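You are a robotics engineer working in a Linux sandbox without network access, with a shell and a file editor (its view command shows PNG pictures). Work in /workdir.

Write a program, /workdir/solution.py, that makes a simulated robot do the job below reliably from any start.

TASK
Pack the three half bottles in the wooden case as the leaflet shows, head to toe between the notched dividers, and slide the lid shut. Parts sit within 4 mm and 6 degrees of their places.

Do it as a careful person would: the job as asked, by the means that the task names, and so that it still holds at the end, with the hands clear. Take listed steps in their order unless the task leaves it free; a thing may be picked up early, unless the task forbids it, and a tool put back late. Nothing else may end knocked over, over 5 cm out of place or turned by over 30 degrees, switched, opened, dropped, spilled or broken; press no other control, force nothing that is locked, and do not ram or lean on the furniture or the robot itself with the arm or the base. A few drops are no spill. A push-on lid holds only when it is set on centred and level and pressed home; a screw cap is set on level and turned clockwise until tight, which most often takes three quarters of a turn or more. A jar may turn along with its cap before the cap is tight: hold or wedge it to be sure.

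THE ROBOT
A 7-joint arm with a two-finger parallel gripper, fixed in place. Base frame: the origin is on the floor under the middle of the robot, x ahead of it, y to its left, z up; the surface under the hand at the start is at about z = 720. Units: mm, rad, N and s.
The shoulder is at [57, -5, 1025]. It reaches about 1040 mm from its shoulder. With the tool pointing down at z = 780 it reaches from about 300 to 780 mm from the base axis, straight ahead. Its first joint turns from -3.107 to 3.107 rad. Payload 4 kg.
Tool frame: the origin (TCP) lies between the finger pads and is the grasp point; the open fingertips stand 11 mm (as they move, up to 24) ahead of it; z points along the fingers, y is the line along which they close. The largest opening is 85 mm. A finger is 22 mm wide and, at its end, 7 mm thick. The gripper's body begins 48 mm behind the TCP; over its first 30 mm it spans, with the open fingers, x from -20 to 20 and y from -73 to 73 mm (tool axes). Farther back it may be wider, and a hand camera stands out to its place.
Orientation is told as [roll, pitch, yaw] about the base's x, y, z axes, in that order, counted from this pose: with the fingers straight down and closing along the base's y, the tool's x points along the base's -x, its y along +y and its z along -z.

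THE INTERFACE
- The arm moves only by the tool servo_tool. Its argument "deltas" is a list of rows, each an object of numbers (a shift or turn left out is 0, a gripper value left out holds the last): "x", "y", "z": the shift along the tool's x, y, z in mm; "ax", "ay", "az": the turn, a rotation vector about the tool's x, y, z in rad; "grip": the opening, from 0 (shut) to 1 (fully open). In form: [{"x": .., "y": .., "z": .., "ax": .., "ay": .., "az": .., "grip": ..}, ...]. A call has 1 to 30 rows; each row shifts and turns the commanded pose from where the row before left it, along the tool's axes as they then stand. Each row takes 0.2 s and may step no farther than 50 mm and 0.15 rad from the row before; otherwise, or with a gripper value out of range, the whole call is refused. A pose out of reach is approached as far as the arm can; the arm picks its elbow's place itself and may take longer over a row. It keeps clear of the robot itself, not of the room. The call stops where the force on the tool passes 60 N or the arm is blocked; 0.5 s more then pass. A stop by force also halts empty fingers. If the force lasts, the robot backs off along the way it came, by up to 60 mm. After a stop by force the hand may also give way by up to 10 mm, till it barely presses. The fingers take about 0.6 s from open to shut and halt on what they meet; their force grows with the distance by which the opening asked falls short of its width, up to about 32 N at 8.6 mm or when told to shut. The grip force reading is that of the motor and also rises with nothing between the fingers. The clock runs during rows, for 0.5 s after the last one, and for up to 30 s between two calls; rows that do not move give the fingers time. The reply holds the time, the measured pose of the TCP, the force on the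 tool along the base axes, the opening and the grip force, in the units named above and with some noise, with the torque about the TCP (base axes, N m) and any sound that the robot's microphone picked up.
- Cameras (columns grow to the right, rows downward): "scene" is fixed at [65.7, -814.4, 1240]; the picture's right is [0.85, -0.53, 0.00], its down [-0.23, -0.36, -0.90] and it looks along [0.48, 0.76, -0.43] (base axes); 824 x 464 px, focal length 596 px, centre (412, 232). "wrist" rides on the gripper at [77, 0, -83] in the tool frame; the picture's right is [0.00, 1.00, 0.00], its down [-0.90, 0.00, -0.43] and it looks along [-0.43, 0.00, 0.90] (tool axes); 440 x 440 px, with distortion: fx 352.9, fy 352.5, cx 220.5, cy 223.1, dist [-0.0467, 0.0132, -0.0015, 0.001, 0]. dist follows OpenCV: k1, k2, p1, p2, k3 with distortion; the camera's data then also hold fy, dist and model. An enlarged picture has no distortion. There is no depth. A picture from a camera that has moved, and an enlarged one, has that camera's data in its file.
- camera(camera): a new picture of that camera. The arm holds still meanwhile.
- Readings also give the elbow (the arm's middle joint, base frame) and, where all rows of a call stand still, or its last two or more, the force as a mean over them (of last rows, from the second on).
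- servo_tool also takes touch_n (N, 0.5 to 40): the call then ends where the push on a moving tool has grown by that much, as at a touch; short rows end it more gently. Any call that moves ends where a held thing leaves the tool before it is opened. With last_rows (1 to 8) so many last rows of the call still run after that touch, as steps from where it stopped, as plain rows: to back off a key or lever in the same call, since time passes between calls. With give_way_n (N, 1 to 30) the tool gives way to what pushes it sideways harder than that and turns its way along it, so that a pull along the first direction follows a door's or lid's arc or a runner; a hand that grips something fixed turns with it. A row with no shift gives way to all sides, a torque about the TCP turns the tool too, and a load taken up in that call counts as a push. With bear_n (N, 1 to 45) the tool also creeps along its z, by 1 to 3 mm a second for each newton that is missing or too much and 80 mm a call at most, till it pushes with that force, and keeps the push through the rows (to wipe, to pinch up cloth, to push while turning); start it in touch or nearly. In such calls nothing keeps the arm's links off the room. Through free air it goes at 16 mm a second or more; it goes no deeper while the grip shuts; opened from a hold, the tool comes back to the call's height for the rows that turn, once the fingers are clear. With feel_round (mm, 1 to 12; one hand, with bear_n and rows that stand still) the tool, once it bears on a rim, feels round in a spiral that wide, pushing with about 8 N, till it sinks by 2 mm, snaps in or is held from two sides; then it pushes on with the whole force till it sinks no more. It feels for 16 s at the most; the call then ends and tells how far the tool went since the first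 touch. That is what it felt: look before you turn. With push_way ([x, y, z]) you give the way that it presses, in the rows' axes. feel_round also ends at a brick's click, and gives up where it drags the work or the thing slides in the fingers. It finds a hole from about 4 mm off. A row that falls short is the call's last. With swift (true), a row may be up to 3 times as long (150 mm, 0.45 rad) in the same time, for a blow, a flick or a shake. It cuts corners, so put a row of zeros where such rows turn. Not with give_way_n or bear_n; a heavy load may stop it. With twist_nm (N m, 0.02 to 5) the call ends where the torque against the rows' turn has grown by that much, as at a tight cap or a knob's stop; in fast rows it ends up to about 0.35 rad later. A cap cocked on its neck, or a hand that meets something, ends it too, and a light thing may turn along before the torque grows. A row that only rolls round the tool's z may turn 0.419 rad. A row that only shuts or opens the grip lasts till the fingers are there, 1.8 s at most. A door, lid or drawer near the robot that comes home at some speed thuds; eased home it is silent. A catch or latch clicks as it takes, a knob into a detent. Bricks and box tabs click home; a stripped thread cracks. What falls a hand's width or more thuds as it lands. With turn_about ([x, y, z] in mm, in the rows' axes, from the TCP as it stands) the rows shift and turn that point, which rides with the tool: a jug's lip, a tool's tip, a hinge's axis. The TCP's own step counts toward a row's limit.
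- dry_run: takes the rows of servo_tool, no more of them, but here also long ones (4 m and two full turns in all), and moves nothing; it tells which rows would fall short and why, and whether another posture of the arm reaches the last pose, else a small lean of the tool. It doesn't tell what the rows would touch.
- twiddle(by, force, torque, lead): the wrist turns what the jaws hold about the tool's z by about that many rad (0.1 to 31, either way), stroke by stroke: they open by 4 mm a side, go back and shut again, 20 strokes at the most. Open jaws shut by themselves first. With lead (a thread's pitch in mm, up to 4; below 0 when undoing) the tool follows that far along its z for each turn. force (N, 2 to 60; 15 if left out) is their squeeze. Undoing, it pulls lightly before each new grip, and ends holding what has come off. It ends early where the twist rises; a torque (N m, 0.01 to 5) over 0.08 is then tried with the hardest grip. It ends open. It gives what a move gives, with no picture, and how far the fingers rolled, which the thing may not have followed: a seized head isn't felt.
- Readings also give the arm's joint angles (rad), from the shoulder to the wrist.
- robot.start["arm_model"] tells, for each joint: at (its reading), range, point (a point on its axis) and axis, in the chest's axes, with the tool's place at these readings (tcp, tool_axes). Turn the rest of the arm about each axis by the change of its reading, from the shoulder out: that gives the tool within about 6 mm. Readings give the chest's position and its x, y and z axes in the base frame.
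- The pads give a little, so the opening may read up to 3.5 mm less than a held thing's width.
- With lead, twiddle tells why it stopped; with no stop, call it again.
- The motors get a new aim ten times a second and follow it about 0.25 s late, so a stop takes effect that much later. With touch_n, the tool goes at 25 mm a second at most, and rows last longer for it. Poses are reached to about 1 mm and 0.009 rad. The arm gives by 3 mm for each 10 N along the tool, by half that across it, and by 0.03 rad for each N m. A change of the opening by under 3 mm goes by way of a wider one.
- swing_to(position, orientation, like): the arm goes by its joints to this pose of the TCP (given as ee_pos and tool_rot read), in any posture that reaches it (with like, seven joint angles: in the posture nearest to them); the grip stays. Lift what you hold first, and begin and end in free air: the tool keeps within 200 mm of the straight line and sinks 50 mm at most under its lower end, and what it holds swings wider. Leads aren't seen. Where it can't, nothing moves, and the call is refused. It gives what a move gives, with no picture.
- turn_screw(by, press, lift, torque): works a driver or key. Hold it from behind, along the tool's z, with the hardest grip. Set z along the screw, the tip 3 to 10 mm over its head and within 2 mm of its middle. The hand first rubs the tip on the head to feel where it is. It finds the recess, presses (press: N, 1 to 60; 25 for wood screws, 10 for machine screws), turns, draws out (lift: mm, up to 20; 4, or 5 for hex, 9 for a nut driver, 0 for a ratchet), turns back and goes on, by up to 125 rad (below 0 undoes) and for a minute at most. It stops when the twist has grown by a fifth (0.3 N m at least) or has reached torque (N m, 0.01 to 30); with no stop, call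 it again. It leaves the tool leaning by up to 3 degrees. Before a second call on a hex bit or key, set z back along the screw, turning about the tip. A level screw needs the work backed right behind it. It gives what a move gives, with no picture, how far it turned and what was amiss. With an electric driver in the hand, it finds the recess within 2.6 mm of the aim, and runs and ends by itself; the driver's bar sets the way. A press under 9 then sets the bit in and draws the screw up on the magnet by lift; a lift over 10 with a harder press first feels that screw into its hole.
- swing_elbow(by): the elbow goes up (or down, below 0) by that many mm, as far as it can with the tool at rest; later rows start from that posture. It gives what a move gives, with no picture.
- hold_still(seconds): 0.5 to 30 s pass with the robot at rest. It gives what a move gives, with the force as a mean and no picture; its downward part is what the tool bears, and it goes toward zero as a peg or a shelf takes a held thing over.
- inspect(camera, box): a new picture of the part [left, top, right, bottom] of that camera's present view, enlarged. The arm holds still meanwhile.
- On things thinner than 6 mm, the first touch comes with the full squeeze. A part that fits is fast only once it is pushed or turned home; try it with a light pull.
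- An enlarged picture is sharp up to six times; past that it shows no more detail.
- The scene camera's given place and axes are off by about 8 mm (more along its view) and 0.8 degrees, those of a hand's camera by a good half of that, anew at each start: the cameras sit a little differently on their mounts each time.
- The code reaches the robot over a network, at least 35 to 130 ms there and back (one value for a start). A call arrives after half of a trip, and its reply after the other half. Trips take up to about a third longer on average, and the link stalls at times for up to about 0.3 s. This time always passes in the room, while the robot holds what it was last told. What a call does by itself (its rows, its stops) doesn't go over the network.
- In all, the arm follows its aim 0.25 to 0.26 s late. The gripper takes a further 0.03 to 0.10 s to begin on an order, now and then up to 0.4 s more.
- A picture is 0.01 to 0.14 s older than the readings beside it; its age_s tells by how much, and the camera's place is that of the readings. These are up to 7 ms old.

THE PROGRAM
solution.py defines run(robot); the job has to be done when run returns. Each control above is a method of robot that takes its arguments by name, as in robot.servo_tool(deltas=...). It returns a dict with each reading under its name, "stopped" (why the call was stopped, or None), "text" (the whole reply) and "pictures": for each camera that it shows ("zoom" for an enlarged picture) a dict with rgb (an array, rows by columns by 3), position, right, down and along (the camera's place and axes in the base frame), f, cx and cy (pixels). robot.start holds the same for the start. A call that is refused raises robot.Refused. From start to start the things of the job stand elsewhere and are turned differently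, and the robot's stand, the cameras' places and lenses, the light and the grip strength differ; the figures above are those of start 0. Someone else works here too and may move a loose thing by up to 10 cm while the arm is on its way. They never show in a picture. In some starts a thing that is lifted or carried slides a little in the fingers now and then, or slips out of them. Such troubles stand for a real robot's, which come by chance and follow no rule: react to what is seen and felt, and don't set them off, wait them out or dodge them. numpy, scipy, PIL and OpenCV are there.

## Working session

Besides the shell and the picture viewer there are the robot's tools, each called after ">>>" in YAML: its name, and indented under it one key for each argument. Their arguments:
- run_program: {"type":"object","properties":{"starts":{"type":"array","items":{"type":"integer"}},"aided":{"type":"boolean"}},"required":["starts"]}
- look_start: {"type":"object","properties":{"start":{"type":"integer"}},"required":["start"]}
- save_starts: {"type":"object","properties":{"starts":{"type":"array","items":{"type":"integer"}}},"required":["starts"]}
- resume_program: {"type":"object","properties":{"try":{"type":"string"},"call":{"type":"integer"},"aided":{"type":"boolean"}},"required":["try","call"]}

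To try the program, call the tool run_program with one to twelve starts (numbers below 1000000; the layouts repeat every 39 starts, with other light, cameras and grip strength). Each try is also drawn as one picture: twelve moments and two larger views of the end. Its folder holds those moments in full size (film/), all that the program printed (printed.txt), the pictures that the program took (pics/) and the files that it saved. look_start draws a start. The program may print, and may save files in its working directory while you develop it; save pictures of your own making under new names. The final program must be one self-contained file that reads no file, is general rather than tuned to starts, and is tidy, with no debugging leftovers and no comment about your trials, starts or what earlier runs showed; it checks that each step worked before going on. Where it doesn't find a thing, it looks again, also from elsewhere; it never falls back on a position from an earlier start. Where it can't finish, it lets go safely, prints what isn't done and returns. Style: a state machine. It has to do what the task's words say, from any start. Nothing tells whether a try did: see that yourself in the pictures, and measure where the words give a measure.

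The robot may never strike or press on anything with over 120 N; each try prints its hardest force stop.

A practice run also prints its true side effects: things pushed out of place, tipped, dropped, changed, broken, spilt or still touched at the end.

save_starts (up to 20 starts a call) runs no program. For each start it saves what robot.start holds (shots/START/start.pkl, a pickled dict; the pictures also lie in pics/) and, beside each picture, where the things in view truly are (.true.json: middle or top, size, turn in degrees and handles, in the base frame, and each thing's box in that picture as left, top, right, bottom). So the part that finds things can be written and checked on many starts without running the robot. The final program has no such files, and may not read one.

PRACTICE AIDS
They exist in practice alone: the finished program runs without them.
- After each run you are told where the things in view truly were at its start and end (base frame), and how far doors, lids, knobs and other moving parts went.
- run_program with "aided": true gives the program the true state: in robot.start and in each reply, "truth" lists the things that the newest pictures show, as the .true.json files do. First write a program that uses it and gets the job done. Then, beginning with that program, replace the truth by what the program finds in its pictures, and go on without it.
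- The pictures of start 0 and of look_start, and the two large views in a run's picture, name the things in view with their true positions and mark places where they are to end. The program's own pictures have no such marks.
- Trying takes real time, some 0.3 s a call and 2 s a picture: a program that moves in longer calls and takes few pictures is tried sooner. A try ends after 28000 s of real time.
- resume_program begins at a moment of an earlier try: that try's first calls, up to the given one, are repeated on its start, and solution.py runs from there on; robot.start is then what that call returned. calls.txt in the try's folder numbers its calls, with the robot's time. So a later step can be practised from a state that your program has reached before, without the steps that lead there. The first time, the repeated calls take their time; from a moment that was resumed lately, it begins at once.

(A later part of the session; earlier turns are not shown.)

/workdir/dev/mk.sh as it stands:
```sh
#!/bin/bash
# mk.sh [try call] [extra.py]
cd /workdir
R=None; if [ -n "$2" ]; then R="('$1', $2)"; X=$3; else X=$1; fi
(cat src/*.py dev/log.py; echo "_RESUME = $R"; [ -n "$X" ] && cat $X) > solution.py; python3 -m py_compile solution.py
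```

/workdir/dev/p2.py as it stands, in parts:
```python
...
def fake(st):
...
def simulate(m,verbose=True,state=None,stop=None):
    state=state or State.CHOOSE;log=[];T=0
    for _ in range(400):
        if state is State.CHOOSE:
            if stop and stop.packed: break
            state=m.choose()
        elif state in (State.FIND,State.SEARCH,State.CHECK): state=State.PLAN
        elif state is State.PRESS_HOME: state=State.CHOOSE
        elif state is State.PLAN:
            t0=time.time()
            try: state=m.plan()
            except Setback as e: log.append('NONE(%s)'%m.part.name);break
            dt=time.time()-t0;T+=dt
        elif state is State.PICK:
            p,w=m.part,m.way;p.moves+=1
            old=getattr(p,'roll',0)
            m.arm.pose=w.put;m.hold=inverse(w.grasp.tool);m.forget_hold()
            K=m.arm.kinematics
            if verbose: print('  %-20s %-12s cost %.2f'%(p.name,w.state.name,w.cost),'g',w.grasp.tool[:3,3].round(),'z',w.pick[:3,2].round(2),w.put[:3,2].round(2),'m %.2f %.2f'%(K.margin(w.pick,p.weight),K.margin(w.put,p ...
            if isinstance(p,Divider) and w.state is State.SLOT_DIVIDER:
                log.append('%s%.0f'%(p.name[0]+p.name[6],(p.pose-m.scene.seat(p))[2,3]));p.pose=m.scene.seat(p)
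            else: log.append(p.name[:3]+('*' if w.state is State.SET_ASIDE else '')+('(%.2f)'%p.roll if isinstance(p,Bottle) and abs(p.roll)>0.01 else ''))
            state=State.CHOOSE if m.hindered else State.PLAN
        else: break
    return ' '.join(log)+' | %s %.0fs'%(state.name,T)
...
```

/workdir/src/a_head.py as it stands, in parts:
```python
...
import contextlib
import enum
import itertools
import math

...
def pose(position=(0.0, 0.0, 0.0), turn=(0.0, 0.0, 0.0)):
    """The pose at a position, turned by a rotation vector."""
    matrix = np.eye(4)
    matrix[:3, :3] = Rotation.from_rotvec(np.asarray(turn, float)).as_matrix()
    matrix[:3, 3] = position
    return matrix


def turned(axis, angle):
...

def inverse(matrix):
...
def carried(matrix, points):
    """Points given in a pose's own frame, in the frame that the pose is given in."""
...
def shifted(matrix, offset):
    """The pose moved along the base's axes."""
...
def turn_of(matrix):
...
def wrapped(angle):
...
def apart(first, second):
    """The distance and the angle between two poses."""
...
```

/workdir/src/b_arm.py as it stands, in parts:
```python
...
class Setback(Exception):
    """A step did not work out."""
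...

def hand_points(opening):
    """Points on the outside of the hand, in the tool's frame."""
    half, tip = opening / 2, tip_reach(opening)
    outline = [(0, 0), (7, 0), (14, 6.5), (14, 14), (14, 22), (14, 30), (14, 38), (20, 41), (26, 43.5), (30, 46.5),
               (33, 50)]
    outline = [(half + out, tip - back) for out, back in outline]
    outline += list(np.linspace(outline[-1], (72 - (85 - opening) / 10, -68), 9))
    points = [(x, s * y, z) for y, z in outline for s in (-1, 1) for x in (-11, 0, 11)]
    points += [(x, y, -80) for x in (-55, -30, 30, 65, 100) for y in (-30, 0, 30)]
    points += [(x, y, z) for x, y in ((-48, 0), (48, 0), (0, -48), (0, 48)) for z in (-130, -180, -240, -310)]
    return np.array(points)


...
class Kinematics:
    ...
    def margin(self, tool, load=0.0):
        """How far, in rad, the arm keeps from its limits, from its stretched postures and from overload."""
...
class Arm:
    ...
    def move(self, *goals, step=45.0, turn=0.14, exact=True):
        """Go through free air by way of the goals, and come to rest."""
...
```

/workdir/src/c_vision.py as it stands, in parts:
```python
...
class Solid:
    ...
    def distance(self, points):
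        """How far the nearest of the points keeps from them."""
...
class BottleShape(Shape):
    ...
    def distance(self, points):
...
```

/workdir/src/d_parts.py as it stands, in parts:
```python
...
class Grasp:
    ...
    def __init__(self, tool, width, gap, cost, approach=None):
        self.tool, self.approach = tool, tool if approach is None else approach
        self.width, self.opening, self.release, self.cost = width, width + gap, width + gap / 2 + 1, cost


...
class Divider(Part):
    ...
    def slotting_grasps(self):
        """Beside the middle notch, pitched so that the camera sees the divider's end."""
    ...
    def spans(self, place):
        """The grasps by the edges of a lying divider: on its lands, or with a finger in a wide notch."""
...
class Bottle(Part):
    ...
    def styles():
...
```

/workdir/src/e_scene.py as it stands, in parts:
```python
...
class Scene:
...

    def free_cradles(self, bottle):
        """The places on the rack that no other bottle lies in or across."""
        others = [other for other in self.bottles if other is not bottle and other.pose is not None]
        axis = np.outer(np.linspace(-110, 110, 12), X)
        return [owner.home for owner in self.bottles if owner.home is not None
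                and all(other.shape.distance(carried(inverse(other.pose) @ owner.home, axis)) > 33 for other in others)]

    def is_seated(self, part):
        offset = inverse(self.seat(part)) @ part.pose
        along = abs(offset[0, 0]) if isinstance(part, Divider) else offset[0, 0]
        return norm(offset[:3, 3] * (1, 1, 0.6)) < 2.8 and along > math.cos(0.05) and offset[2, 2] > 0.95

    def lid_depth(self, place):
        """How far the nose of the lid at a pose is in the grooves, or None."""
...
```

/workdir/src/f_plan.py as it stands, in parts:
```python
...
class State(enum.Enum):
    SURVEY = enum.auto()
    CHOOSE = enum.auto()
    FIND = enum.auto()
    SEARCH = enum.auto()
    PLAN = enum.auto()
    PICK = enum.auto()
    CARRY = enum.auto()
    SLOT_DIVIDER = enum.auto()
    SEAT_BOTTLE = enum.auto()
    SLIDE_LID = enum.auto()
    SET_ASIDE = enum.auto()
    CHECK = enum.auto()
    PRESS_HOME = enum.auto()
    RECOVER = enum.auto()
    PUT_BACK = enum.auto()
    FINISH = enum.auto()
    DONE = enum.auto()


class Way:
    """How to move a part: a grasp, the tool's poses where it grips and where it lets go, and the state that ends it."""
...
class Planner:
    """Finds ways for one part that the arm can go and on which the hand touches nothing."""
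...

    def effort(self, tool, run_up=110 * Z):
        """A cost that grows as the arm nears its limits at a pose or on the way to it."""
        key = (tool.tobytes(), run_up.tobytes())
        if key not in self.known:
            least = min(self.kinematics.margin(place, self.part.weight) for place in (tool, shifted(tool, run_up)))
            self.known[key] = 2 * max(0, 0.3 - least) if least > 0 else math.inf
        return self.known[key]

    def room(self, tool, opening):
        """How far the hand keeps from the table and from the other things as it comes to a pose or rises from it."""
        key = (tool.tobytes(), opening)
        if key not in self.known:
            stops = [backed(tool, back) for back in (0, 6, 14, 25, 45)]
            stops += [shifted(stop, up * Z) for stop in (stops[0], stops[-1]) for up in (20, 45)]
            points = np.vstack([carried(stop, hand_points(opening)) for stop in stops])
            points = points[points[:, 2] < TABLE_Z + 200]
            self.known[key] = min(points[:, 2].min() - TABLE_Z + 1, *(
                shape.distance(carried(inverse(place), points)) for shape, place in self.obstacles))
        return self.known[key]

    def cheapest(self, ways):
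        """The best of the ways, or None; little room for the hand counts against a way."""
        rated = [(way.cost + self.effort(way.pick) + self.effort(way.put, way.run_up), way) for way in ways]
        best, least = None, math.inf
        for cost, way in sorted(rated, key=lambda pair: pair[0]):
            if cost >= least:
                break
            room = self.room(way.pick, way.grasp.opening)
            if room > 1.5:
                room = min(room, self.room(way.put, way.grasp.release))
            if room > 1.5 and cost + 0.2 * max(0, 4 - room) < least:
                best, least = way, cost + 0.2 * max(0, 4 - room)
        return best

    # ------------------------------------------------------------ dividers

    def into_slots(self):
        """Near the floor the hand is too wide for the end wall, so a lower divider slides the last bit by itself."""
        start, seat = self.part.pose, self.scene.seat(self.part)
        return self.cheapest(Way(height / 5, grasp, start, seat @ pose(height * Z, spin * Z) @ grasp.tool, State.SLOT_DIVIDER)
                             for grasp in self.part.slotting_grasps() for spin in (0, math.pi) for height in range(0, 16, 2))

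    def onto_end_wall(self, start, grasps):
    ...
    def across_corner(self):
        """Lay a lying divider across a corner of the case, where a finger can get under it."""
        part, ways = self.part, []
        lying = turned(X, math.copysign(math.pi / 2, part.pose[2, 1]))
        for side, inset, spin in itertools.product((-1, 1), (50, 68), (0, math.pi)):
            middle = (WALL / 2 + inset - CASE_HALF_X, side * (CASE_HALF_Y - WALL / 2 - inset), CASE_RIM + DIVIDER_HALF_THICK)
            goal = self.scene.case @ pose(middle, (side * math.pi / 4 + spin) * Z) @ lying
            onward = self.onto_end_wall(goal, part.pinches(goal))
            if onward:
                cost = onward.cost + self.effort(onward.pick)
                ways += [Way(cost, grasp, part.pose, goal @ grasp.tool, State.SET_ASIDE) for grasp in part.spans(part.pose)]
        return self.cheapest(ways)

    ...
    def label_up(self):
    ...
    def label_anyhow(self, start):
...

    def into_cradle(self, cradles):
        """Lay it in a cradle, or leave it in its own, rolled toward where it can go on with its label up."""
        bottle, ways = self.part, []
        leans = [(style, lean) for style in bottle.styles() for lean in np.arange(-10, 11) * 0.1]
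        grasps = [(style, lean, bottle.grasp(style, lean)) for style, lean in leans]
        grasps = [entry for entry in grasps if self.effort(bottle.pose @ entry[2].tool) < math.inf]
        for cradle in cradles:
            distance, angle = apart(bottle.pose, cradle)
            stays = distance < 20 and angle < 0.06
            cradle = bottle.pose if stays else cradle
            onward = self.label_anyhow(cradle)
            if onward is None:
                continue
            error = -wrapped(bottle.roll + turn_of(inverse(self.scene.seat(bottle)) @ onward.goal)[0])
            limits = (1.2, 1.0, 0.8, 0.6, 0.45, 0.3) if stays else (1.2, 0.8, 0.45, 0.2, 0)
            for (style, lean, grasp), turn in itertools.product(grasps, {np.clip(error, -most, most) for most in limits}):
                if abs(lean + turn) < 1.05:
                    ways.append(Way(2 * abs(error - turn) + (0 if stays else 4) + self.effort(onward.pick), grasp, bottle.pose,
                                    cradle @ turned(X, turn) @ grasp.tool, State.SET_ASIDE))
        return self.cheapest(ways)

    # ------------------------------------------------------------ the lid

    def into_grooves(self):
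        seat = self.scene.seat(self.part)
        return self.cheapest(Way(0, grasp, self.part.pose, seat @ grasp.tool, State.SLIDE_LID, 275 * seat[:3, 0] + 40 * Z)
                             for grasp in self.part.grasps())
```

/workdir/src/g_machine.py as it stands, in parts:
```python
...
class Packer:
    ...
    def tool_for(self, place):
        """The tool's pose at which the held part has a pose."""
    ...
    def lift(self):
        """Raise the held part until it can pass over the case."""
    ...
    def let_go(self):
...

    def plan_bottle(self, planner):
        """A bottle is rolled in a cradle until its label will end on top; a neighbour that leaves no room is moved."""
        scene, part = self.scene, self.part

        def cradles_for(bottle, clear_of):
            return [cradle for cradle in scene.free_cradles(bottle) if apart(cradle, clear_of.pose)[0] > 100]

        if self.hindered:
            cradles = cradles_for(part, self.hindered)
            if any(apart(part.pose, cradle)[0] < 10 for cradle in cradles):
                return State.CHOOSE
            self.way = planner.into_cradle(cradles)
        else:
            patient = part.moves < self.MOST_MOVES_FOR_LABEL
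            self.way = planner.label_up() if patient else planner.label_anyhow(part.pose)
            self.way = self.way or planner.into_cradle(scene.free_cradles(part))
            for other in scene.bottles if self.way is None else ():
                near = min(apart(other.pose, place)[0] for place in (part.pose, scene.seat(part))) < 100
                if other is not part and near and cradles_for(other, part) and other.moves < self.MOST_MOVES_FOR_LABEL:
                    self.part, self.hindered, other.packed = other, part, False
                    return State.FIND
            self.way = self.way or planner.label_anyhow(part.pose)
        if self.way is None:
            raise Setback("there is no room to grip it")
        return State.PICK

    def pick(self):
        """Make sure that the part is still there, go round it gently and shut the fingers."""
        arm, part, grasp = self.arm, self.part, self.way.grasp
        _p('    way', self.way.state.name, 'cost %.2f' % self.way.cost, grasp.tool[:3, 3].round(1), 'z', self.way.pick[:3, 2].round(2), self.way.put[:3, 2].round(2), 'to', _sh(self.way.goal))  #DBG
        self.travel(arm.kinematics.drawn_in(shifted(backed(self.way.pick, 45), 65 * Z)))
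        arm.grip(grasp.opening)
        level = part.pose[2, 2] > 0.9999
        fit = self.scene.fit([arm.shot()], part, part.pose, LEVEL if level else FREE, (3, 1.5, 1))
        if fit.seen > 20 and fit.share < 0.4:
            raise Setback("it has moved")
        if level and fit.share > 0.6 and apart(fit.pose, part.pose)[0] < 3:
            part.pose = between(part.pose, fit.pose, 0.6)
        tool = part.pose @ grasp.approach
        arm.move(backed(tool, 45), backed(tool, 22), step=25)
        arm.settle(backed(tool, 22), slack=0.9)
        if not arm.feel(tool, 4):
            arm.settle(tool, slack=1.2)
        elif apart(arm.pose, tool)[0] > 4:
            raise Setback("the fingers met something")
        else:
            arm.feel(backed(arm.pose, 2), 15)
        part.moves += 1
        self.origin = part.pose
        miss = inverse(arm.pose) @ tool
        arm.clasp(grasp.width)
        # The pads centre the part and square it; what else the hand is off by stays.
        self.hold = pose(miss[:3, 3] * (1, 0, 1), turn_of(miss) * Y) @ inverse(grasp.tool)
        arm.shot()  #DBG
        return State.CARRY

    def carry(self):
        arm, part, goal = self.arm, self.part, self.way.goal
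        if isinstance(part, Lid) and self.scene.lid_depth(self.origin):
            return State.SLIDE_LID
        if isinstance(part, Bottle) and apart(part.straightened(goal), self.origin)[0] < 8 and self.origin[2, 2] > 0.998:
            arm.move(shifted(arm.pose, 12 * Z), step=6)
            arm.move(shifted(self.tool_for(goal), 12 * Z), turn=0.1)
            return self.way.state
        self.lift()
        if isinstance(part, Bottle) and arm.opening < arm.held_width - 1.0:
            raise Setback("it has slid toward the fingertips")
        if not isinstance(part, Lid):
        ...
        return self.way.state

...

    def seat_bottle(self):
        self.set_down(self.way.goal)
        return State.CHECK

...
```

```bash
cd /workdir && sed -i 's/for _ in range(400):/for _ in range(120):/' dev/p2.py && cat > /tmp/x.py <<'EOF'
exec(open('/workdir/dev/p2.py').read())
m=fake(15);sc=m.scene;p=sc.parts[0];P=Planner(m.arm.kinematics,sc,p)
seat=sc.seat(p)
for g in p.slotting_grasps():
  for spin in (0,math.pi):
    pick=p.pose@g.approach
    print(g.tool[:3,3].round(1),g.tool[:3,2].round(2),'eff',round(P.effort(pick),2),'room',round(P.room(pick,g.opening),1),[(h,round(P.effort(seat@pose(h*Z,spin*Z)@g.tool),2),round(P.room(seat@pose(h*Z,spin*Z)@g.tool,g.release),1)) for h in (0,8,14,18)])
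EOF
python3 /tmp/x.py; grep -n "class Divider" -A45 src_017/*.py | grep -v "^--" | sed -n 1,200p | grep -n "ways" -A16 | head -60; grep -n "def clearance" -A14 src_017/*.py
```

```text
[23.5 -0.  29.5] [ 0.25  0.   -0.97] eff 0.32 room 10.0 [(0, 0, np.float64(0.0)), (8, 0, np.float64(0.0)), (14, 0, np.float64(0.8)), (18, 0, np.float64(2.9))]
[23.5 -0.  29.5] [ 0.25  0.   -0.97] eff 0.32 room 10.0 [(0, inf, np.float64(0.0)), (8, inf, np.float64(0.0)), (14, inf, np.float64(0.8)), (18, inf, np.float64(2.9))]
[21.2 -0.  28.8] [ 0.34  0.   -0.94] eff 0.39 room 10.0 [(0, 0.29, np.float64(0.0)), (8, 0.26, np.float64(0.0)), (14, 0.24, np.float64(0.8)), (18, 0.22, np.float64(0.8))]
[21.2 -0.  28.8] [ 0.34  0.   -0.94] eff 0.39 room 10.0 [(0, inf, np.float64(0.0)), (8, inf, np.float64(0.0)), (14, inf, np.float64(0.8)), (18, inf, np.float64(0.8))]
[-23.5   0.   29.5] [-0.25  0.   -0.97] eff 0 room 10.0 [(0, inf, np.float64(0.0)), (8, inf, np.float64(0.0)), (14, inf, np.float64(0.8)), (18, inf, np.float64(2.9))]
[-23.5   0.   29.5] [-0.25  0.   -0.97] eff 0 room 10.0 [(0, 0, np.float64(0.0)), (8, 0, np.float64(0.0)), (14, 0, np.float64(0.8)), (18, 0, np.float64(2.9))]
[-21.2   0.   28.8] [-0.34  0.   -0.94] eff 0 room 10.0 [(0, inf, np.float64(0.0)), (8, inf, np.float64(0.0)), (14, inf, np.float64(0.8)), (18, inf, np.float64(0.8))]
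[-21.2   0.   28.8] [-0.34  0.   -0.94] eff 0 room 10.0 [(0, 0.29, np.float64(0.0)), (8, 0.26, np.float64(0.0)), (14, 0.24, np.float64(0.8)), (18, 0.22, np.float64(0.8))]
src_017/d_parts.py:113:def clearance(tool, opening, obstacles):
src_017/d_parts.py-114-    """How far the hand keeps from the table and from obstacles (pairs of shape and pose) on its way to a pose."""
src_017/d_parts.py-115-    points = hand_points(opening)
src_017/d_parts.py-116-    points = np.vstack([carried(backed(tool, back), points) for back in (0, 6, 14, 25, 40)])
src_017/d_parts.py-117-    return min([points[:, 2].min() - TABLE_Z,
src_017/d_parts.py-118-                *(shape.distance(carried(inverse(place), points)) for shape, place in obstacles)])
```

```bash
cd /workdir && sed -n 20,70p src_017/d_parts.py; ls src_017; grep -n "def choose_way\|def plan" -A32 src_017/e*.py | head -80
```

```text
    def has_colour(self, vision, shots, place):
        """Whether what has this part's shape at a pose has its colour too."""
        return True


class Divider(Part):
    width, opening, release = 8.0, 24.0, 13.0
    rest_height = TABLE_Z + 25.0
    in_hand = (0, 1, 2, 4, 5)
    least_share = 0.7
    view = (300.0, 0.0)
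    GRIP_DEPTH = 13.0

    def __init__(self, wood, lower):
        height = CASE_FLOOR + DIVIDER_HALF_HEIGHT * (1 if lower else 3)
        super().__init__(f"{'lower' if lower else 'upper'} {wood} divider", DividerShape(wood, lower),
                         pose((-SLOT_X if wood == "dark" else SLOT_X, 0, height), math.pi / 2 * Z))
        self.wood, self.lower = wood, lower

    def has_colour(self, vision, shots, place):
        colour = vision.colour(shots, place, self.shape.outline()[:, :3] * (1, 0.3, 1))
        return colour is not None and (colour[1] < 0.66 * colour[0]) == (self.wood == "dark")

    def grasps(self):
        """On a land between two notches, pitched so that the camera sees the divider's end."""
        for spin, pitch in itertools.product((0, math.pi), (0.25, 0.35)):
            tips = (self.shape.land, 0, DIVIDER_HALF_HEIGHT - self.GRIP_DEPTH)
            yield turned(Z, spin) @ backed(tool_pose(tips, math.pi, -pitch * Y), tip_reach(self.width)), pitch

    def rests(self, grasp, parking):
        """Near the floor the hand is too wide for the end wall, so a lower divider slides the last bit by itself."""
        return [(pose((0, 0, height), spin * Z), height / 5) for spin in (0, math.pi) for height in range(0, 16, 2)]


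class Bottle(Part):
    width, opening, release = 60.0, 69.0, 65.0
    rest_height = TABLE_Z + 43.0
    in_hand = (0, 1, 2, 4, 5)
    least_share = 0.55
    BALANCE, GRIP_DEPTH, WALL_LEAN = -20.0, 10.0, 0.38

    def __init__(self, wine, side):
        super().__init__(f"{wine} bottle", BottleShape(),
                         pose((0, side * NOTCH_PITCH, 43.5), (0 if side else math.pi) * Z))
        self.wine, self.side = wine, side
        self.roll = 0.0

    def has_colour(self, vision, shots, place):
        capsule = np.vstack([arc(x * X, NECK_RADIUS, Z, Y, np.linspace(-0.7, 0.7, 5), X)[:, :3]
                             for x in np.linspace(72, 114, 8)])
        colour = vision.colour(shots, place, capsule)
a_head.py
b_arm.py
c_vision.py
d_parts.py
e_machine.py
130:    def plan(self):
131-        """The grasp and the rest with the fewest drawbacks among those that the arm reaches and that touch nothing."""
132-        part, margin, destination = self.part, self.arm.kinematics.margin, self.destination()
133-        ways = []
134-        for grasp, grasp_cost in part.grasps():
135-            pick = part.pose @ grasp
136-            at_pick = min(margin(pick), margin(shifted(pick, self.LIFT * Z)))
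137-            for rest, rest_cost in part.rests(grasp, self.parking) if at_pick > 0 else ():
138-                put = destination @ rest @ grasp
139-                before = shifted(put, 275 * destination[:3, 0] + 40 * Z if part is self.lid else self.LIFT * Z)
140-                least = min(at_pick, margin(put), margin(before))
141-                if least > 0:
142-                    ways.append((grasp_cost + rest_cost + 2 * max(0, 0.3 - least), grasp, rest))
143-        obstacles = self.others(part)
144-        for _, grasp, rest in sorted(ways, key=lambda way: way[0]):
145-            if (clearance(part.pose @ grasp, part.opening, obstacles) > 2
146-                    and clearance(destination @ rest @ grasp, part.release, obstacles) > 1.5):
147-                _p('    plan', round(_, 2), grasp[:3, 3].round(1), 'z', (part.pose @ grasp)[:3, 2].round(2), (destination @ rest @ grasp)[:3, 2].round(2), 'rest', rest[2, 3])  #DBG
148-                return grasp, rest
149-        raise Setback("there is no room to grip it")
150-
151-    # ------------------------------------------------------------ gripping
152-
153-    def take(self):
154-        """Shut the fingers on the part; the pads centre it and square it."""
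155-        self.arm.clasp(self.part.width)
156-        miss = inverse(self.arm.pose) @ self.part.pose @ self.grasp
157-        self.hold = pose(miss[:3, 3] * (1, 0, 1), turn_of(miss) * Y) @ inverse(self.grasp)
158-        self.arm.shot()  #DBG
159-
160-    def let_go(self):
161-        arm = self.arm
162-        self.part.pose = arm.pose @ self.hold
```

```bash
cd /workdir && grep -n "release" src_017/d_parts.py; python3 - <<'EOF'
import re
p='/workdir/src/d_parts.py';s=open(p).read()
s=s.replace("width, width + gap, width + gap / 2 + 1, cost","width, width + gap, width + 5, cost")
open(p,'w').write(s)
EOF
python3 dev/p2.py 15 2 | head -50
```

```text
26:    width, opening, release = 8.0, 24.0, 13.0
55:    width, opening, release = 60.0, 69.0, 65.0
95:    width, opening, release = BATTEN_WIDTH, 36.0, 30.0
  lower dark divider   SLOT_DIVIDER cost 2.85 g [-24.   0.  29.] z [-0.    0.25 -0.97] [ 0.25 -0.01 -0.97] m 0.42 0.34 to [600. 181. 757.] yaw 178 roll 0.00 0.4s
  lower pale divider   SLOT_DIVIDER cost 0.55 g [-39.   0.  29.] z [-0.    0.25 -0.97] [ 0.25 -0.01 -0.97] m 0.31 0.23 to [594.  21. 745.] yaw 178 roll 0.00 0.1s
  rose bottle          SEAT_BOTTLE  cost 0.23 g [-21.  -3.   8.] z [ 0.37 -0.1  -0.92] [ 0.37 -0.11 -0.92] m 0.62 0.23 to [671.  98. 764.] yaw -92 roll 0.00 0.3s
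  white bottle         SET_ASIDE    cost 4.55 g [-17.   4.   7.] z [ 0.46 -0.3  -0.84] [-0.28  0.3  -0.91] m 0.31 0.20 to [586. 400. 763.] yaw -90 roll 0.20 5.2s
  red bottle           SET_ASIDE    cost 2.03 g [-18.  -3.   8.] z [ 0.38  0.2  -0.9 ] [ 0.63  0.2  -0.75] m 0.02 0.05 to [734. 400. 763.] yaw -90 roll 0.30 6.9s
  red bottle           SET_ASIDE    cost 1.63 g [-18.  -3.   8.] z [ 0.38  0.2  -0.9 ] [ 0.63  0.2  -0.75] m 0.02 0.05 to [734. 400. 763.] yaw -90 roll 0.60 7.0s
  red bottle           SEAT_BOTTLE  cost 2.50 g [ 8. -2.  8.] z [ 0.25  0.3  -0.92] [-0.34  0.31 -0.89] m 0.02 0.75 to [523. 104. 764.] yaw -92 roll -0.04 0.6s
  white bottle         SEAT_BOTTLE  cost 1.40 g [-54.  -2.   8.] z [ 0.2  -0.   -0.98] [ 0.  0. -1.] m 0.38 0.59 to [597. 101. 764.] yaw 88 roll 0.00 3.0s
  upper dark divider   SLOT_DIVIDER cost 0.53 g [-36.   0.  29.] z [-0.    0.25 -0.97] [ 0.25 -0.01 -0.97] m 0.52 0.42 to [600. 181. 783.] yaw 178 roll 0.00 0.0s
  upper pale divider   SLOT_DIVIDER cost 0.53 g [36. -0. 29.] z [ 0.   -0.25 -0.97] [ 0.25 -0.01 -0.97] m 0.37 0.31 to [594.  21. 783.] yaw -2 roll 0.00 0.0s
  lid                  SLIDE_LID    cost 0.00 g [122.   0.  32.] z [-0. -0. -1.] [-0.  0. -1.] m 0.43 0.72 to [597.  96. 803.] yaw -92 roll 0.00 0.0s
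15 ld12 lp0 ros whi*(0.20) red*(0.30) red*(0.60) red(-0.04) whi ud0 up0 lid | FINISH 29s
  lower dark divider   SLOT_DIVIDER cost 2.85 g [-24.   0.  29.] z [-0.    0.25 -0.97] [ 0.25 -0.02 -0.97] m 0.47 0.51 to [692. 131. 757.] yaw 175 roll 0.00 0.3s
  lower pale divider   SLOT_DIVIDER cost 0.55 g [39. -0. 29.] z [ 0.   -0.25 -0.97] [ 0.25 -0.02 -0.97] m 0.41 0.43 to [678. -29. 745.] yaw -5 roll 0.00 0.0s
  rose bottle          SEAT_BOTTLE  cost 0.08 g [-20.  -3.   8.] z [ 0.37 -0.   -0.93] [ 0.37 -0.03 -0.93] m 0.42 0.31 to [759.  45. 764.] yaw -95 roll 0.00 0.2s
  white bottle         SET_ASIDE    cost 4.38 g [-18.   3.   8.] z [ 0.38 -0.2  -0.9 ] [-0.19  0.2  -0.96] m 0.22 0.09 to [636. 350. 763.] yaw -90 roll 0.20 5.1s
  red bottle           SEAT_BOTTLE  cost 0.76 g [-18.  -5.   7.] z [ 0.57  0.2  -0.8 ] [-0.34  0.23 -0.91] m 0.10 0.48 to [611.  57. 764.] yaw -95 roll -1.00 7.1s
  red bottle           SET_ASIDE    cost 6.09 g [-20.   3.   8.] z [-0.39  0.03 -0.92] [ 0.72  0.   -0.7 ] m 0.37 0.13 to [784. 350. 763.] yaw -90 roll 0.20 8.0s
  red bottle           SEAT_BOTTLE  cost 0.69 g [-18.  -5.   7.] z [ 0.57  0.2  -0.8 ] [-0.34  0.23 -0.91] m 0.10 0.48 to [611.  57. 764.] yaw -95 roll -0.80 5.2s
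  red bottle           SET_ASIDE    cost 5.69 g [-20.   3.   8.] z [-0.39  0.03 -0.92] [ 0.72  0.   -0.7 ] m 0.37 0.13 to [784. 350. 763.] yaw -90 roll 0.40 5.7s
  red bottle           SEAT_BOTTLE  cost 0.62 g [-18.  -5.   7.] z [ 0.57  0.2  -0.8 ] [-0.34  0.23 -0.91] m 0.10 0.48 to [611.  57. 764.] yaw -95 roll -0.60 5.5s
  red bottle           SET_ASIDE    cost 5.29 g [-20.   3.   8.] z [-0.39  0.03 -0.92] [ 0.72  0.   -0.7 ] m 0.37 0.13 to [784. 350. 763.] yaw -90 roll 0.60 7.5s
  red bottle           SEAT_BOTTLE  cost 0.56 g [-18.  -5.   7.] z [ 0.57  0.2  -0.8 ] [-0.34  0.23 -0.91] m 0.10 0.48 to [611.  57. 764.] yaw -95 roll -0.40 7.8s
  red bottle           SET_ASIDE    cost 4.89 g [-20.   3.   8.] z [-0.39  0.03 -0.92] [ 0.72  0.   -0.7 ] m 0.37 0.13 to [784. 350. 763.] yaw -90 roll 0.80 9.4s
  red bottle           SEAT_BOTTLE  cost 1.53 g [ 8. -3.  7.] z [ 0.39  0.3  -0.87] [-0.33  0.33 -0.89] m 0.02 0.50 to [611.  57. 764.] yaw -95 roll 0.00 0.6s
  white bottle         SEAT_BOTTLE  cost 1.40 g [-54.  -2.   8.] z [ 0.2  -0.   -0.98] [ 0.  0. -1.] m 0.32 0.76 to [685.  51. 764.] yaw 85 roll 0.00 3.4s
  upper dark divider   SLOT_DIVIDER cost 0.53 g [36. -0. 29.] z [ 0.   -0.25 -0.97] [ 0.25 -0.02 -0.97] m 0.31 0.60 to [692. 131. 783.] yaw -5 roll 0.00 0.0s
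  upper pale divider   SLOT_DIVIDER cost 0.53 g [36. -0. 29.] z [ 0.   -0.25 -0.97] [ 0.25 -0.02 -0.97] m 0.49 0.50 to [678. -29. 783.] yaw -5 roll 0.00 0.0s
  lid                  SLIDE_LID    cost 0.30 g [122.  -7.  34.] z [ 0.3   0.   -0.96] [ 0.29 -0.03 -0.96] m 0.54 0.36 to [685.  46. 803.] yaw -95 roll 0.00 0.0s
2 ld12 lp0 ros whi*(0.20) red(-1.00) red*(0.20) red(-0.80) red*(0.40) red(-0.60) red*(0.60) red(-0.40) red*(0.80) red whi ud0 up0 lid | FINISH 69s
```

```bash
cd /workdir && python3 - <<'EOF'
def sub(p,a,b):
    p='/workdir/src/'+p;s=open(p).read();assert s.count(a)==1,(p,a,s.count(a));open(p,'w').write(s.replace(a,b))
sub('a_head.py',"Rotation.from_rotvec(np.asarray(turn, float)).as_matrix()","cv2.Rodrigues(np.array(turn, float))[0]")
sub('a_head.py',"import enum\n","import enum\nimport functools\n")
sub('b_arm.py',"def hand_points(opening):","@functools.lru_cache\ndef hand_points(opening):")
sub('f_plan.py',"    SEAT_BOTTLE = enum.auto()\n","    ROLL_BOTTLE = enum.auto()\n    SEAT_BOTTLE = enum.auto()\n")
s=open('/workdir/src/f_plan.py').read()
a=s.index("    def effort(self");b=s.index("    def room(")
s=s[:a]+'''    def effort(self, tool, run_up=110 * Z, lifts=True):
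        """A cost that grows as the arm nears its limits at a pose or on the way to it."""
        key = (tool.tobytes(), run_up.tobytes(), lifts)
        if key not in self.known:
            least = min(self.kinematics.margin(place, lifts * self.part.weight) for place in (tool, shifted(tool, run_up)))
            self.known[key] = 2 * max(0, 0.3 - least) if least > 0 else math.inf
        return self.known[key]

'''+s[b:]
a=s.index("    def cheapest(self");b=s.index("    # ------------------------------------------------------------ dividers")
s=s[:a]+'''    def cheapest(self, ways, lifts=True):
        """The best of the ways, or None; the arm's effort and little room for the hand add to their costs."""
        ways, best = list(ways), None
        for way in ways:
            way.cost += self.effort(way.pick, lifts=lifts) + self.effort(way.put, way.run_up, lifts)
        for way in sorted(ways, key=lambda way: way.cost):
            if way.cost >= (best.cost if best else math.inf):
                break
            room = self.room(way.pick, way.grasp.opening)
            if room > 1.5:
                room = min(room, self.room(way.put, way.grasp.release))
            way.cost += 0.2 * max(0, 4 - room)
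            if room > 1.5 and (best is None or way.cost < best.cost):
                best = way
        return best

'''+s[b:]
s=s.replace("                cost = onward.cost + self.effort(onward.pick)\n                ways += [Way(cost, grasp, part.pose, goal @ grasp.tool, State.SET_ASIDE) for grasp in part.spans(part.pose)]",
 "                ways += [Way(onward.cost, grasp, part.pose, goal @ grasp.tool, State.SET_ASIDE)\n                         for grasp in part.spans(part.pose)]")
a=s.index("    def into_cradle(self");b=s.index("    # ------------------------------------------------------------ the lid")
s=s[:a]+'''    def label_error(self, way):
        """The roll that the bottle lacks to end with its label on top when it goes a way to its seat."""
        return -wrapped(self.part.roll + turn_of(inverse(self.scene.seat(self.part)) @ way.goal)[0])

    def rolled(self, goal, error, least, cost, state):
        """Ways to a goal on which the bottle rolls by as much of an error as the hand has room for."""
        bottle = self.part
        turns = {np.clip(error, -most, most) for most in (1.2, 1.0, 0.8, 0.6, 0.45, 0.3, 0.2, least)}
        for style, lean in itertools.product(bottle.styles(), np.arange(-10, 11) * 0.1):
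            grasp = bottle.grasp(style, lean)
            if self.effort(bottle.pose @ grasp.tool, lifts=False) < math.inf:
                yield from (Way(cost + 3 * abs(error - turn), grasp, bottle.pose, goal @ turned(X, turn) @ grasp.tool, state)
                            for turn in turns if abs(lean + turn) < 1.05)

    def in_place(self, error):
        """Roll it where it lies, in a cradle or in its notches."""
        return self.cheapest(self.rolled(self.part.pose, error, 0.1, 0, State.ROLL_BOTTLE), lifts=False)

    def into_cradle(self, cradles):
        """Lay it in one of the cradles from which it can go on to its seat."""
        ways = []
        for cradle in cradles:
            onward = self.label_anyhow(cradle)
            if onward:
                ways += self.rolled(cradle, self.label_error(onward), 0, onward.cost, State.SET_ASIDE)
        return self.cheapest(ways)

'''+s[b:]
open('/workdir/src/f_plan.py','w').write(s)

s=open('/workdir/src/g_machine.py').read()
a=s.index("    def plan_bottle(self");b=s.index("    def pick(self)")
s=s[:a]+'''    def plan_bottle(self, planner):
        """A bottle is rolled until its label will end on top; a neighbour that leaves no room for that is moved."""
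        scene, part = self.scene, self.part
        if self.hindered:
            cradles = scene.free_cradles(part, self.hindered)
            if any(apart(part.pose, cradle)[0] < 10 for cradle in cradles):
                return State.CHOOSE
            self.way = planner.into_cradle(cradles)
        else:
            anyhow = planner.label_anyhow(part.pose)
            self.way = planner.label_up() if part.moves < self.MOST_MOVES_FOR_LABEL else anyhow
            if scene.is_seated(part):
                self.way = planner.in_place(-part.roll) or self.way
            elif anyhow and scene.is_cradled(part) and (self.way is None or self.way.cost > anyhow.cost + 0.8):
                self.way = planner.in_place(planner.label_error(anyhow)) or self.way
            self.way = self.way or planner.into_cradle(scene.free_cradles(part, part))
            for other in scene.bottles if self.way is None else ():
                near = min(apart(other.pose, place)[0] for place in (part.pose, scene.seat(part))) < 100
                if other is not part and near and scene.free_cradles(other, part) and other.moves < self.MOST_MOVES_FOR_LABEL:
                    self.part, self.hindered, other.packed = other, part, False
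                    return State.FIND
            self.way = self.way or anyhow
        if self.way is None:
            raise Setback("there is no room to grip it")
        return State.PICK

'''+s[b:]
a=s.index("        if isinstance(part, Lid) and self.scene.lid_depth(self.origin):");b=s.index("        self.lift()\n        if isinstance(part, Bottle)")
s=s[:a]+'''        if self.way.state is State.ROLL_BOTTLE or isinstance(part, Lid) and self.scene.lid_depth(self.origin):
            return self.way.state
'''+s[b:]
s=s.replace('''    def seat_bottle(self):
''','''    def roll_bottle(self):
        """Turn the bottle about its axis, with its weight just taken off what it lies in."""
        start = self.arm.pose @ self.hold
        turn = turn_of(inverse(self.origin) @ self.way.goal)[0]
        angles = np.linspace(0, turn, 1 + math.ceil(abs(turn) / 0.05))
        self.arm.move(*(shifted(self.tool_for(start @ turned(X, angle)), 3 * Z) for angle in angles), step=5)
        self.arm.move(self.tool_for(start @ turned(X, turn)), step=5)
        self.let_go()
        return State.CHECK if self.scene.is_seated(self.part) else State.FIND

    def seat_bottle(self):
''')
open('/workdir/src/g_machine.py','w').write(s)

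s=open('/workdir/src/e_scene.py').read()
a=s.index("    def free_cradles(self");b=s.index("    def is_seated(")
s=s[:a]+'''    def cradles(self):
        return [bottle.home for bottle in self.bottles if bottle.home is not None]

    def free_cradles(self, bottle, shunned):
        """The places on the rack that no other bottle lies in or across, and that are not next to a shunned one."""
        others = [other for other in self.bottles if other is not bottle and other.pose is not None]
        axis = np.outer(np.linspace(-110, 110, 12), X)
        return [cradle for cradle in self.cradles() if apart(cradle, shunned.pose)[0] > (10 if shunned is bottle else 100)
                and all(other.shape.distance(carried(inverse(other.pose) @ cradle, axis)) > 33 for other in others)]

    def is_cradled(self, bottle):
        return any(distance < 20 and angle < 0.06 for distance, angle in (apart(bottle.pose, cradle) for cradle in self.cradles()))

'''+s[b:]
open('/workdir/src/e_scene.py','w').write(s)
EOF
sed -i "s/('\*' if w.state is State.SET_ASIDE else '')/('*' if w.state is State.SET_ASIDE else '~' if w.state is State.ROLL_BOTTLE else '')/" dev/p2.py
python3 dev/p2.py 15 2 | grep -v "divider\|lid  "
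```

```text
  rose bottle          SEAT_BOTTLE  cost 0.54 g [-21.  -3.   8.] z [ 0.37 -0.1  -0.92] [ 0.37 -0.11 -0.92] m 0.62 0.23 to [671.  98. 764.] yaw -92 roll 0.00 0.9s
  white bottle         SET_ASIDE    cost 2.45 g [-17.   4.   7.] z [ 0.46 -0.3  -0.84] [-0.28  0.3  -0.91] m 0.31 0.20 to [586. 400. 763.] yaw -90 roll 0.20 6.0s
  red bottle           ROLL_BOTTLE  cost 2.21 g [-20.  -3.   8.] z [ 0.39 -0.   -0.92] [ 0.64 -0.   -0.76] m -0.15 0.16 to [734. 400. 763.] yaw -90 roll 0.30 2.0s
  red bottle           ROLL_BOTTLE  cost 1.61 g [-20.  -3.   8.] z [ 0.39 -0.   -0.92] [ 0.64 -0.   -0.76] m -0.15 0.16 to [734. 400. 763.] yaw -90 roll 0.60 1.6s
  red bottle           ROLL_BOTTLE  cost 0.41 g [-20.  -3.   8.] z [ 0.39 -0.   -0.92] [ 0.64 -0.   -0.76] m -0.15 0.16 to [734. 400. 763.] yaw -90 roll 0.90 1.8s
  red bottle           SEAT_BOTTLE  cost 0.70 g [-18.  -4.   7.] z [ 0.49  0.2  -0.85] [-0.36  0.21 -0.91] m 0.15 0.74 to [523. 104. 764.] yaw -92 roll 0.00 1.1s
  white bottle         SEAT_BOTTLE  cost 1.64 g [-54.  -2.   8.] z [ 0.2  -0.   -0.98] [ 0.  0. -1.] m 0.38 0.59 to [597. 101. 764.] yaw 88 roll 0.00 5.7s
15 ld12 lp0 ros whi*(0.20) red~(0.30) red~(0.60) red~(0.90) red whi ud0 up0 lid | FINISH 24s
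  rose bottle          SEAT_BOTTLE  cost 0.23 g [-20.  -3.   8.] z [ 0.37 -0.   -0.93] [ 0.37 -0.03 -0.93] m 0.42 0.31 to [759.  45. 764.] yaw -95 roll 0.00 0.9s
  white bottle         SET_ASIDE    cost 3.12 g [-18.   3.   8.] z [ 0.38 -0.2  -0.9 ] [-0.19  0.2  -0.96] m 0.22 0.09 to [636. 350. 763.] yaw -90 roll 0.20 6.0s
  red bottle           ROLL_BOTTLE  cost 2.50 g [-20.  -4.   7.] z [ 0.48 -0.   -0.88] [ 0.64 -0.   -0.76] m -0.16 0.05 to [784. 350. 763.] yaw -90 roll 0.20 1.8s
  red bottle           ROLL_BOTTLE  cost 1.90 g [-20.  -4.   7.] z [ 0.48 -0.   -0.88] [ 0.64 -0.   -0.76] m -0.16 0.05 to [784. 350. 763.] yaw -90 roll 0.40 1.6s
  red bottle           ROLL_BOTTLE  cost 1.30 g [-20.  -4.   7.] z [ 0.48 -0.   -0.88] [ 0.64 -0.   -0.76] m -0.16 0.05 to [784. 350. 763.] yaw -90 roll 0.60 1.8s
  red bottle           ROLL_BOTTLE  cost 0.70 g [-20.  -4.   7.] z [ 0.48 -0.   -0.88] [ 0.64 -0.   -0.76] m -0.16 0.05 to [784. 350. 763.] yaw -90 roll 0.80 1.5s
  red bottle           ROLL_BOTTLE  cost 0.10 g [-20.  -4.   7.] z [ 0.48 -0.   -0.88] [ 0.64 -0.   -0.76] m -0.16 0.05 to [784. 350. 763.] yaw -90 roll 1.00 1.6s
  red bottle           SEAT_BOTTLE  cost 0.89 g [-18.  -5.   7.] z [ 0.57  0.2  -0.8 ] [-0.34  0.23 -0.91] m 0.10 0.48 to [611.  57. 764.] yaw -95 roll 0.00 0.9s
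  white bottle         SEAT_BOTTLE  cost 1.64 g [-54.  -2.   8.] z [ 0.2  -0.   -0.98] [ 0.  0. -1.] m 0.32 0.76 to [685.  51. 764.] yaw 85 roll 0.00 4.7s
2 ld12 lp0 ros whi*(0.20) red~(0.20) red~(0.40) red~(0.60) red~(0.80) red~(1.00) red whi ud0 up0 lid | FINISH 25s
```

```bash
cd /workdir && export OMP_NUM_THREADS=1 OPENBLAS_NUM_THREADS=1; (python3 dev/p2.py $(seq 0 2 38) > /tmp/p_a.txt 2>&1 &  python3 dev/p2.py $(seq 1 2 37) > /tmp/p_b.txt 2>&1; wait); sort -n /tmp/p_a.txt /tmp/p_b.txt
```

```text
0 ld12 lp0 ros red~(0.10) red~(0.20) red~(0.30) red~(0.40) red whi ud0 up0 lid | FINISH 39s
1 ld12 lp0 ros whi* red~(0.60) red whi ud0 up0 lid | FINISH 24s
2 ld12 lp0 ros whi*(0.20) red~(0.20) red~(0.40) red~(0.60) red~(0.80) red~(1.00) red whi ud0 up0 lid | FINISH 28s
3 ld12 lp0 ros whi* red~(0.60) red whi ud0 up0 lid | FINISH 26s
4 ld12 lp0 ros whi*(0.20) red~(0.30) red~(0.60) red~(0.90) red whi ud0 up0 lid | FINISH 29s
5 ld12 lp0 ros whi* red~(0.30) red~(0.60) red~(0.90) red whi ud0 up0 lid | FINISH 28s
6 ld12 lp0 ros whi* red~(0.45) red~(0.90) red whi ud0 up0 lid | FINISH 29s
7 ld12 lp0 ros red~(0.10) red~(0.20) red~(0.30) red~(0.40) red whi ud0 up0 lid | FINISH 63s
8 ld12 lp0 ros whi* red~(0.45) red~(0.90) red whi ud0 up0 lid | FINISH 27s
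9 ld12 lp0 ros red~(0.10) red~(0.20) red~(0.30) red~(0.40) red whi ud0 up0 lid | FINISH 57s
10 ld12 lp0 ros whi*(0.40) red~(0.30) red~(0.60) red~(0.90) red~(1.10) red whi ud0 up0 lid | FINISH 28s
11 ld12 lp0 ros whi* red~(0.60) red whi ud0 up0 lid | FINISH 22s
12 ld12 lp0 ros red~(0.10) red~(0.20) red whi ud0 up0 lid | FINISH 27s
13 ld12 lp0 ros whi* red~(0.60) red whi ud0 up0 lid | FINISH 25s
14 ld12 lp0 ros whi* red~(0.60) red whi ud0 up0 lid | FINISH 27s
15 ld12 lp0 ros whi*(0.20) red~(0.30) red~(0.60) red~(0.90) red whi ud0 up0 lid | FINISH 24s
16 ld12 lp0 ros whi* red~(0.60) red whi ud0 up0 lid | FINISH 25s
17 ld12 lp0 ros whi* red~(0.60) red whi ud0 up0 lid | FINISH 19s
18 ld12 lp0 ros whi* red~(0.30) red~(0.60) red~(0.90) red whi ud0 up0 lid | FINISH 21s
19 ld12 lp0 ros whi*(0.20) red~(0.20) red~(0.40) red~(0.60) red~(0.80) red~(1.00) red whi ud0 up0 lid | FINISH 20s
20 ld12 lp0 ros whi*(0.40) red~(0.30) red~(0.60) red~(0.90) red whi ud0 up0 lid | FINISH 17s
21 ld12 lp0 ros whi* red~(0.45) red~(0.85) red whi ud0 up0 lid | FINISH 17s
22 ld12 lp0 ros whi*(0.20) red~(0.45) red~(0.90) red whi ud0 up0 lid | FINISH 19s
23 ld12 lp0 ros whi* red~(0.60) red whi ud0 up0 lid | FINISH 25s
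24 ld12 lp0 ros whi*(0.20) red~(0.30) red~(0.60) red~(0.90) red whi ud0 up0 lid | FINISH 19s
25 ld12 lp0 ros whi*(0.20) red~(0.30) red~(0.60) red~(0.90) red whi ud0 up0 lid | FINISH 25s
26 ld12 lp0 ros whi* red~(0.45) red whi ud0 up0 lid | FINISH 24s
27 ld12 lp0 ros whi*(0.20) red~(0.45) red~(0.90) red whi ud0 up0 lid | FINISH 18s
28 ld12 lp0 ros whi* red~(0.45) red~(0.90) red whi ud0 up0 lid | FINISH 21s
29 ld12 lp0 ros red~(0.10) red~(0.20) red~(0.30) red~(0.40) red whi ud0 up0 lid | FINISH 32s
30 ld12 lp0 ros whi* red~(0.60) red whi ud0 up0 lid | FINISH 21s
31 ld12 lp0 ros whi* red~(0.60) red whi ud0 up0 lid | FINISH 26s
32 ld12 lp0 ros whi* red~(0.30) red~(0.60) red~(0.90) red whi ud0 up0 lid | FINISH 19s
33 ld12 lp0 ros whi*(0.20) red~(0.30) red~(0.60) red~(0.90) red whi ud0 up0 lid | FINISH 28s
34 ld12 lp0 ros red~(0.10) red~(0.20) red~(0.30) red~(0.40) red whi ud0 up0 lid | FINISH 57s
35 ld12 lp0 ros whi* red~(0.45) red~(0.90) red whi ud0 up0 lid | FINISH 20s
36 ld12 lp0 ros whi*(0.20) red~(0.45) red~(0.90) red whi ud0 up0 lid | FINISH 17s
37 ld12 lp0 ros whi*(0.40) red~(0.30) red~(0.60) red~(0.90) red whi ud0 up0 lid | FINISH 15s
38 ld12 lp0 ros whi*(0.20) red~(0.30) red~(0.60) red~(0.90) red whi ud0 up0 lid | FINISH 18s
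```

```bash
cd /workdir && dev/mk.sh
```

```text
(no output)
```

>>> run_program:
  starts: [78,80,79]
  aided: true

```text
start 78: the program ran to its end; ended at 843 s after 391 calls; force stops 0; side effects: none; picture: runs/018_start78/film.png
truly, at the start (base frame, mm): wooden case middle [565.0, 5.0, 769.0], turned 178.0 degrees; wide notched divider middle [410.0, 300.0, 745.0], turned -90.0 degrees; wide notched divider middle [450.0, 300.0, 745.0], turned -90.0 degrees; narrow notched divider middle [410.0, -300.0, 745.0], turned -90.0 degrees; narrow notched divider middle [450.0, -300.0, 745.0], turned -90.0 degrees; red wine half bottle middle [684.0, 300.0, 763.0], turned 180.0 degrees; white wine half bottle middle [610.0, 300.0, 763.0], turned 0.0 degrees; rose wine half bottle middle [536.0, 300.0, 763.0], turned 180.0 degrees; sliding lid middle [617.0, -314.0, 757.0], turned -90.0 degrees
truly, at the end (base frame, mm): wooden case middle [565.0, 5.0, 769.0], turned 178.0 degrees; sliding lid middle [560.0, 5.0, 814.0], turned 178.0 degrees
slot_divider, upper dark divider: it stuck in the slots
The case is packed and shut.

start 80: the program ran to its end; ended at 1107 s after 528 calls; force stops 0; side effects: none; picture: runs/018_start80/film.png
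truly, at the start (base frame, mm): wooden case middle [685.0, 51.0, 769.0], turned -95.0 degrees; wide notched divider middle [510.0, 350.0, 745.0], turned -90.0 degrees; wide notched divider middle [550.0, 350.0, 745.0], turned -90.0 degrees; narrow notched divider middle [510.0, -250.0, 745.0], turned -90.0 degrees; narrow notched divider middle [550.0, -250.0, 745.0], turned -90.0 degrees; red wine half bottle middle [784.0, 350.0, 763.0], turned 180.0 degrees; white wine half bottle middle [710.0, 350.0, 763.0], turned 0.0 degrees; rose wine half bottle middle [636.0, 350.0, 763.0], turned 180.0 degrees; sliding lid middle [717.0, -264.0, 757.0], turned -90.0 degrees
truly, at the end (base frame, mm): wooden case middle [685.0, 53.0, 769.0], turned -95.0 degrees; sliding lid middle [684.0, 48.0, 814.0], turned -95.0 degrees; leaflet middle [983.0, 147.0, 853.0], turned -92.0 degrees
slot_divider, upper dark divider: it stuck in the slots
slot_divider, upper pale divider: it missed the slots
slot_divider, upper pale divider: it missed the slots
The case is packed and shut.

start 79: the program ran to its end; ended at 715 s after 334 calls; force stops 0; side effects: none; picture: runs/018_start79/film.png
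truly, at the start (base frame, mm): wooden case middle [589.0, 56.0, 769.0], turned -93.0 degrees; wide notched divider middle [410.0, 350.0, 745.0], turned -90.0 degrees; wide notched divider middle [450.0, 350.0, 745.0], turned -90.0 degrees; narrow notched divider middle [410.0, -250.0, 745.0], turned -90.0 degrees; narrow notched divider middle [450.0, -250.0, 745.0], turned -90.0 degrees; red wine half bottle middle [684.0, 350.0, 763.0], turned 180.0 degrees; white wine half bottle middle [610.0, 350.0, 763.0], turned 0.0 degrees; rose wine half bottle middle [536.0, 350.0, 763.0], turned 180.0 degrees; sliding lid middle [617.0, -264.0, 757.0], turned -90.0 degrees
truly, at the end (base frame, mm): wooden case middle [590.0, 56.0, 769.0], turned -93.0 degrees; sliding lid middle [590.0, 51.0, 814.0], turned -93.0 degrees; leaflet middle [869.0, 136.0, 853.0], turned -94.0 degrees
The case is packed and shut.
```

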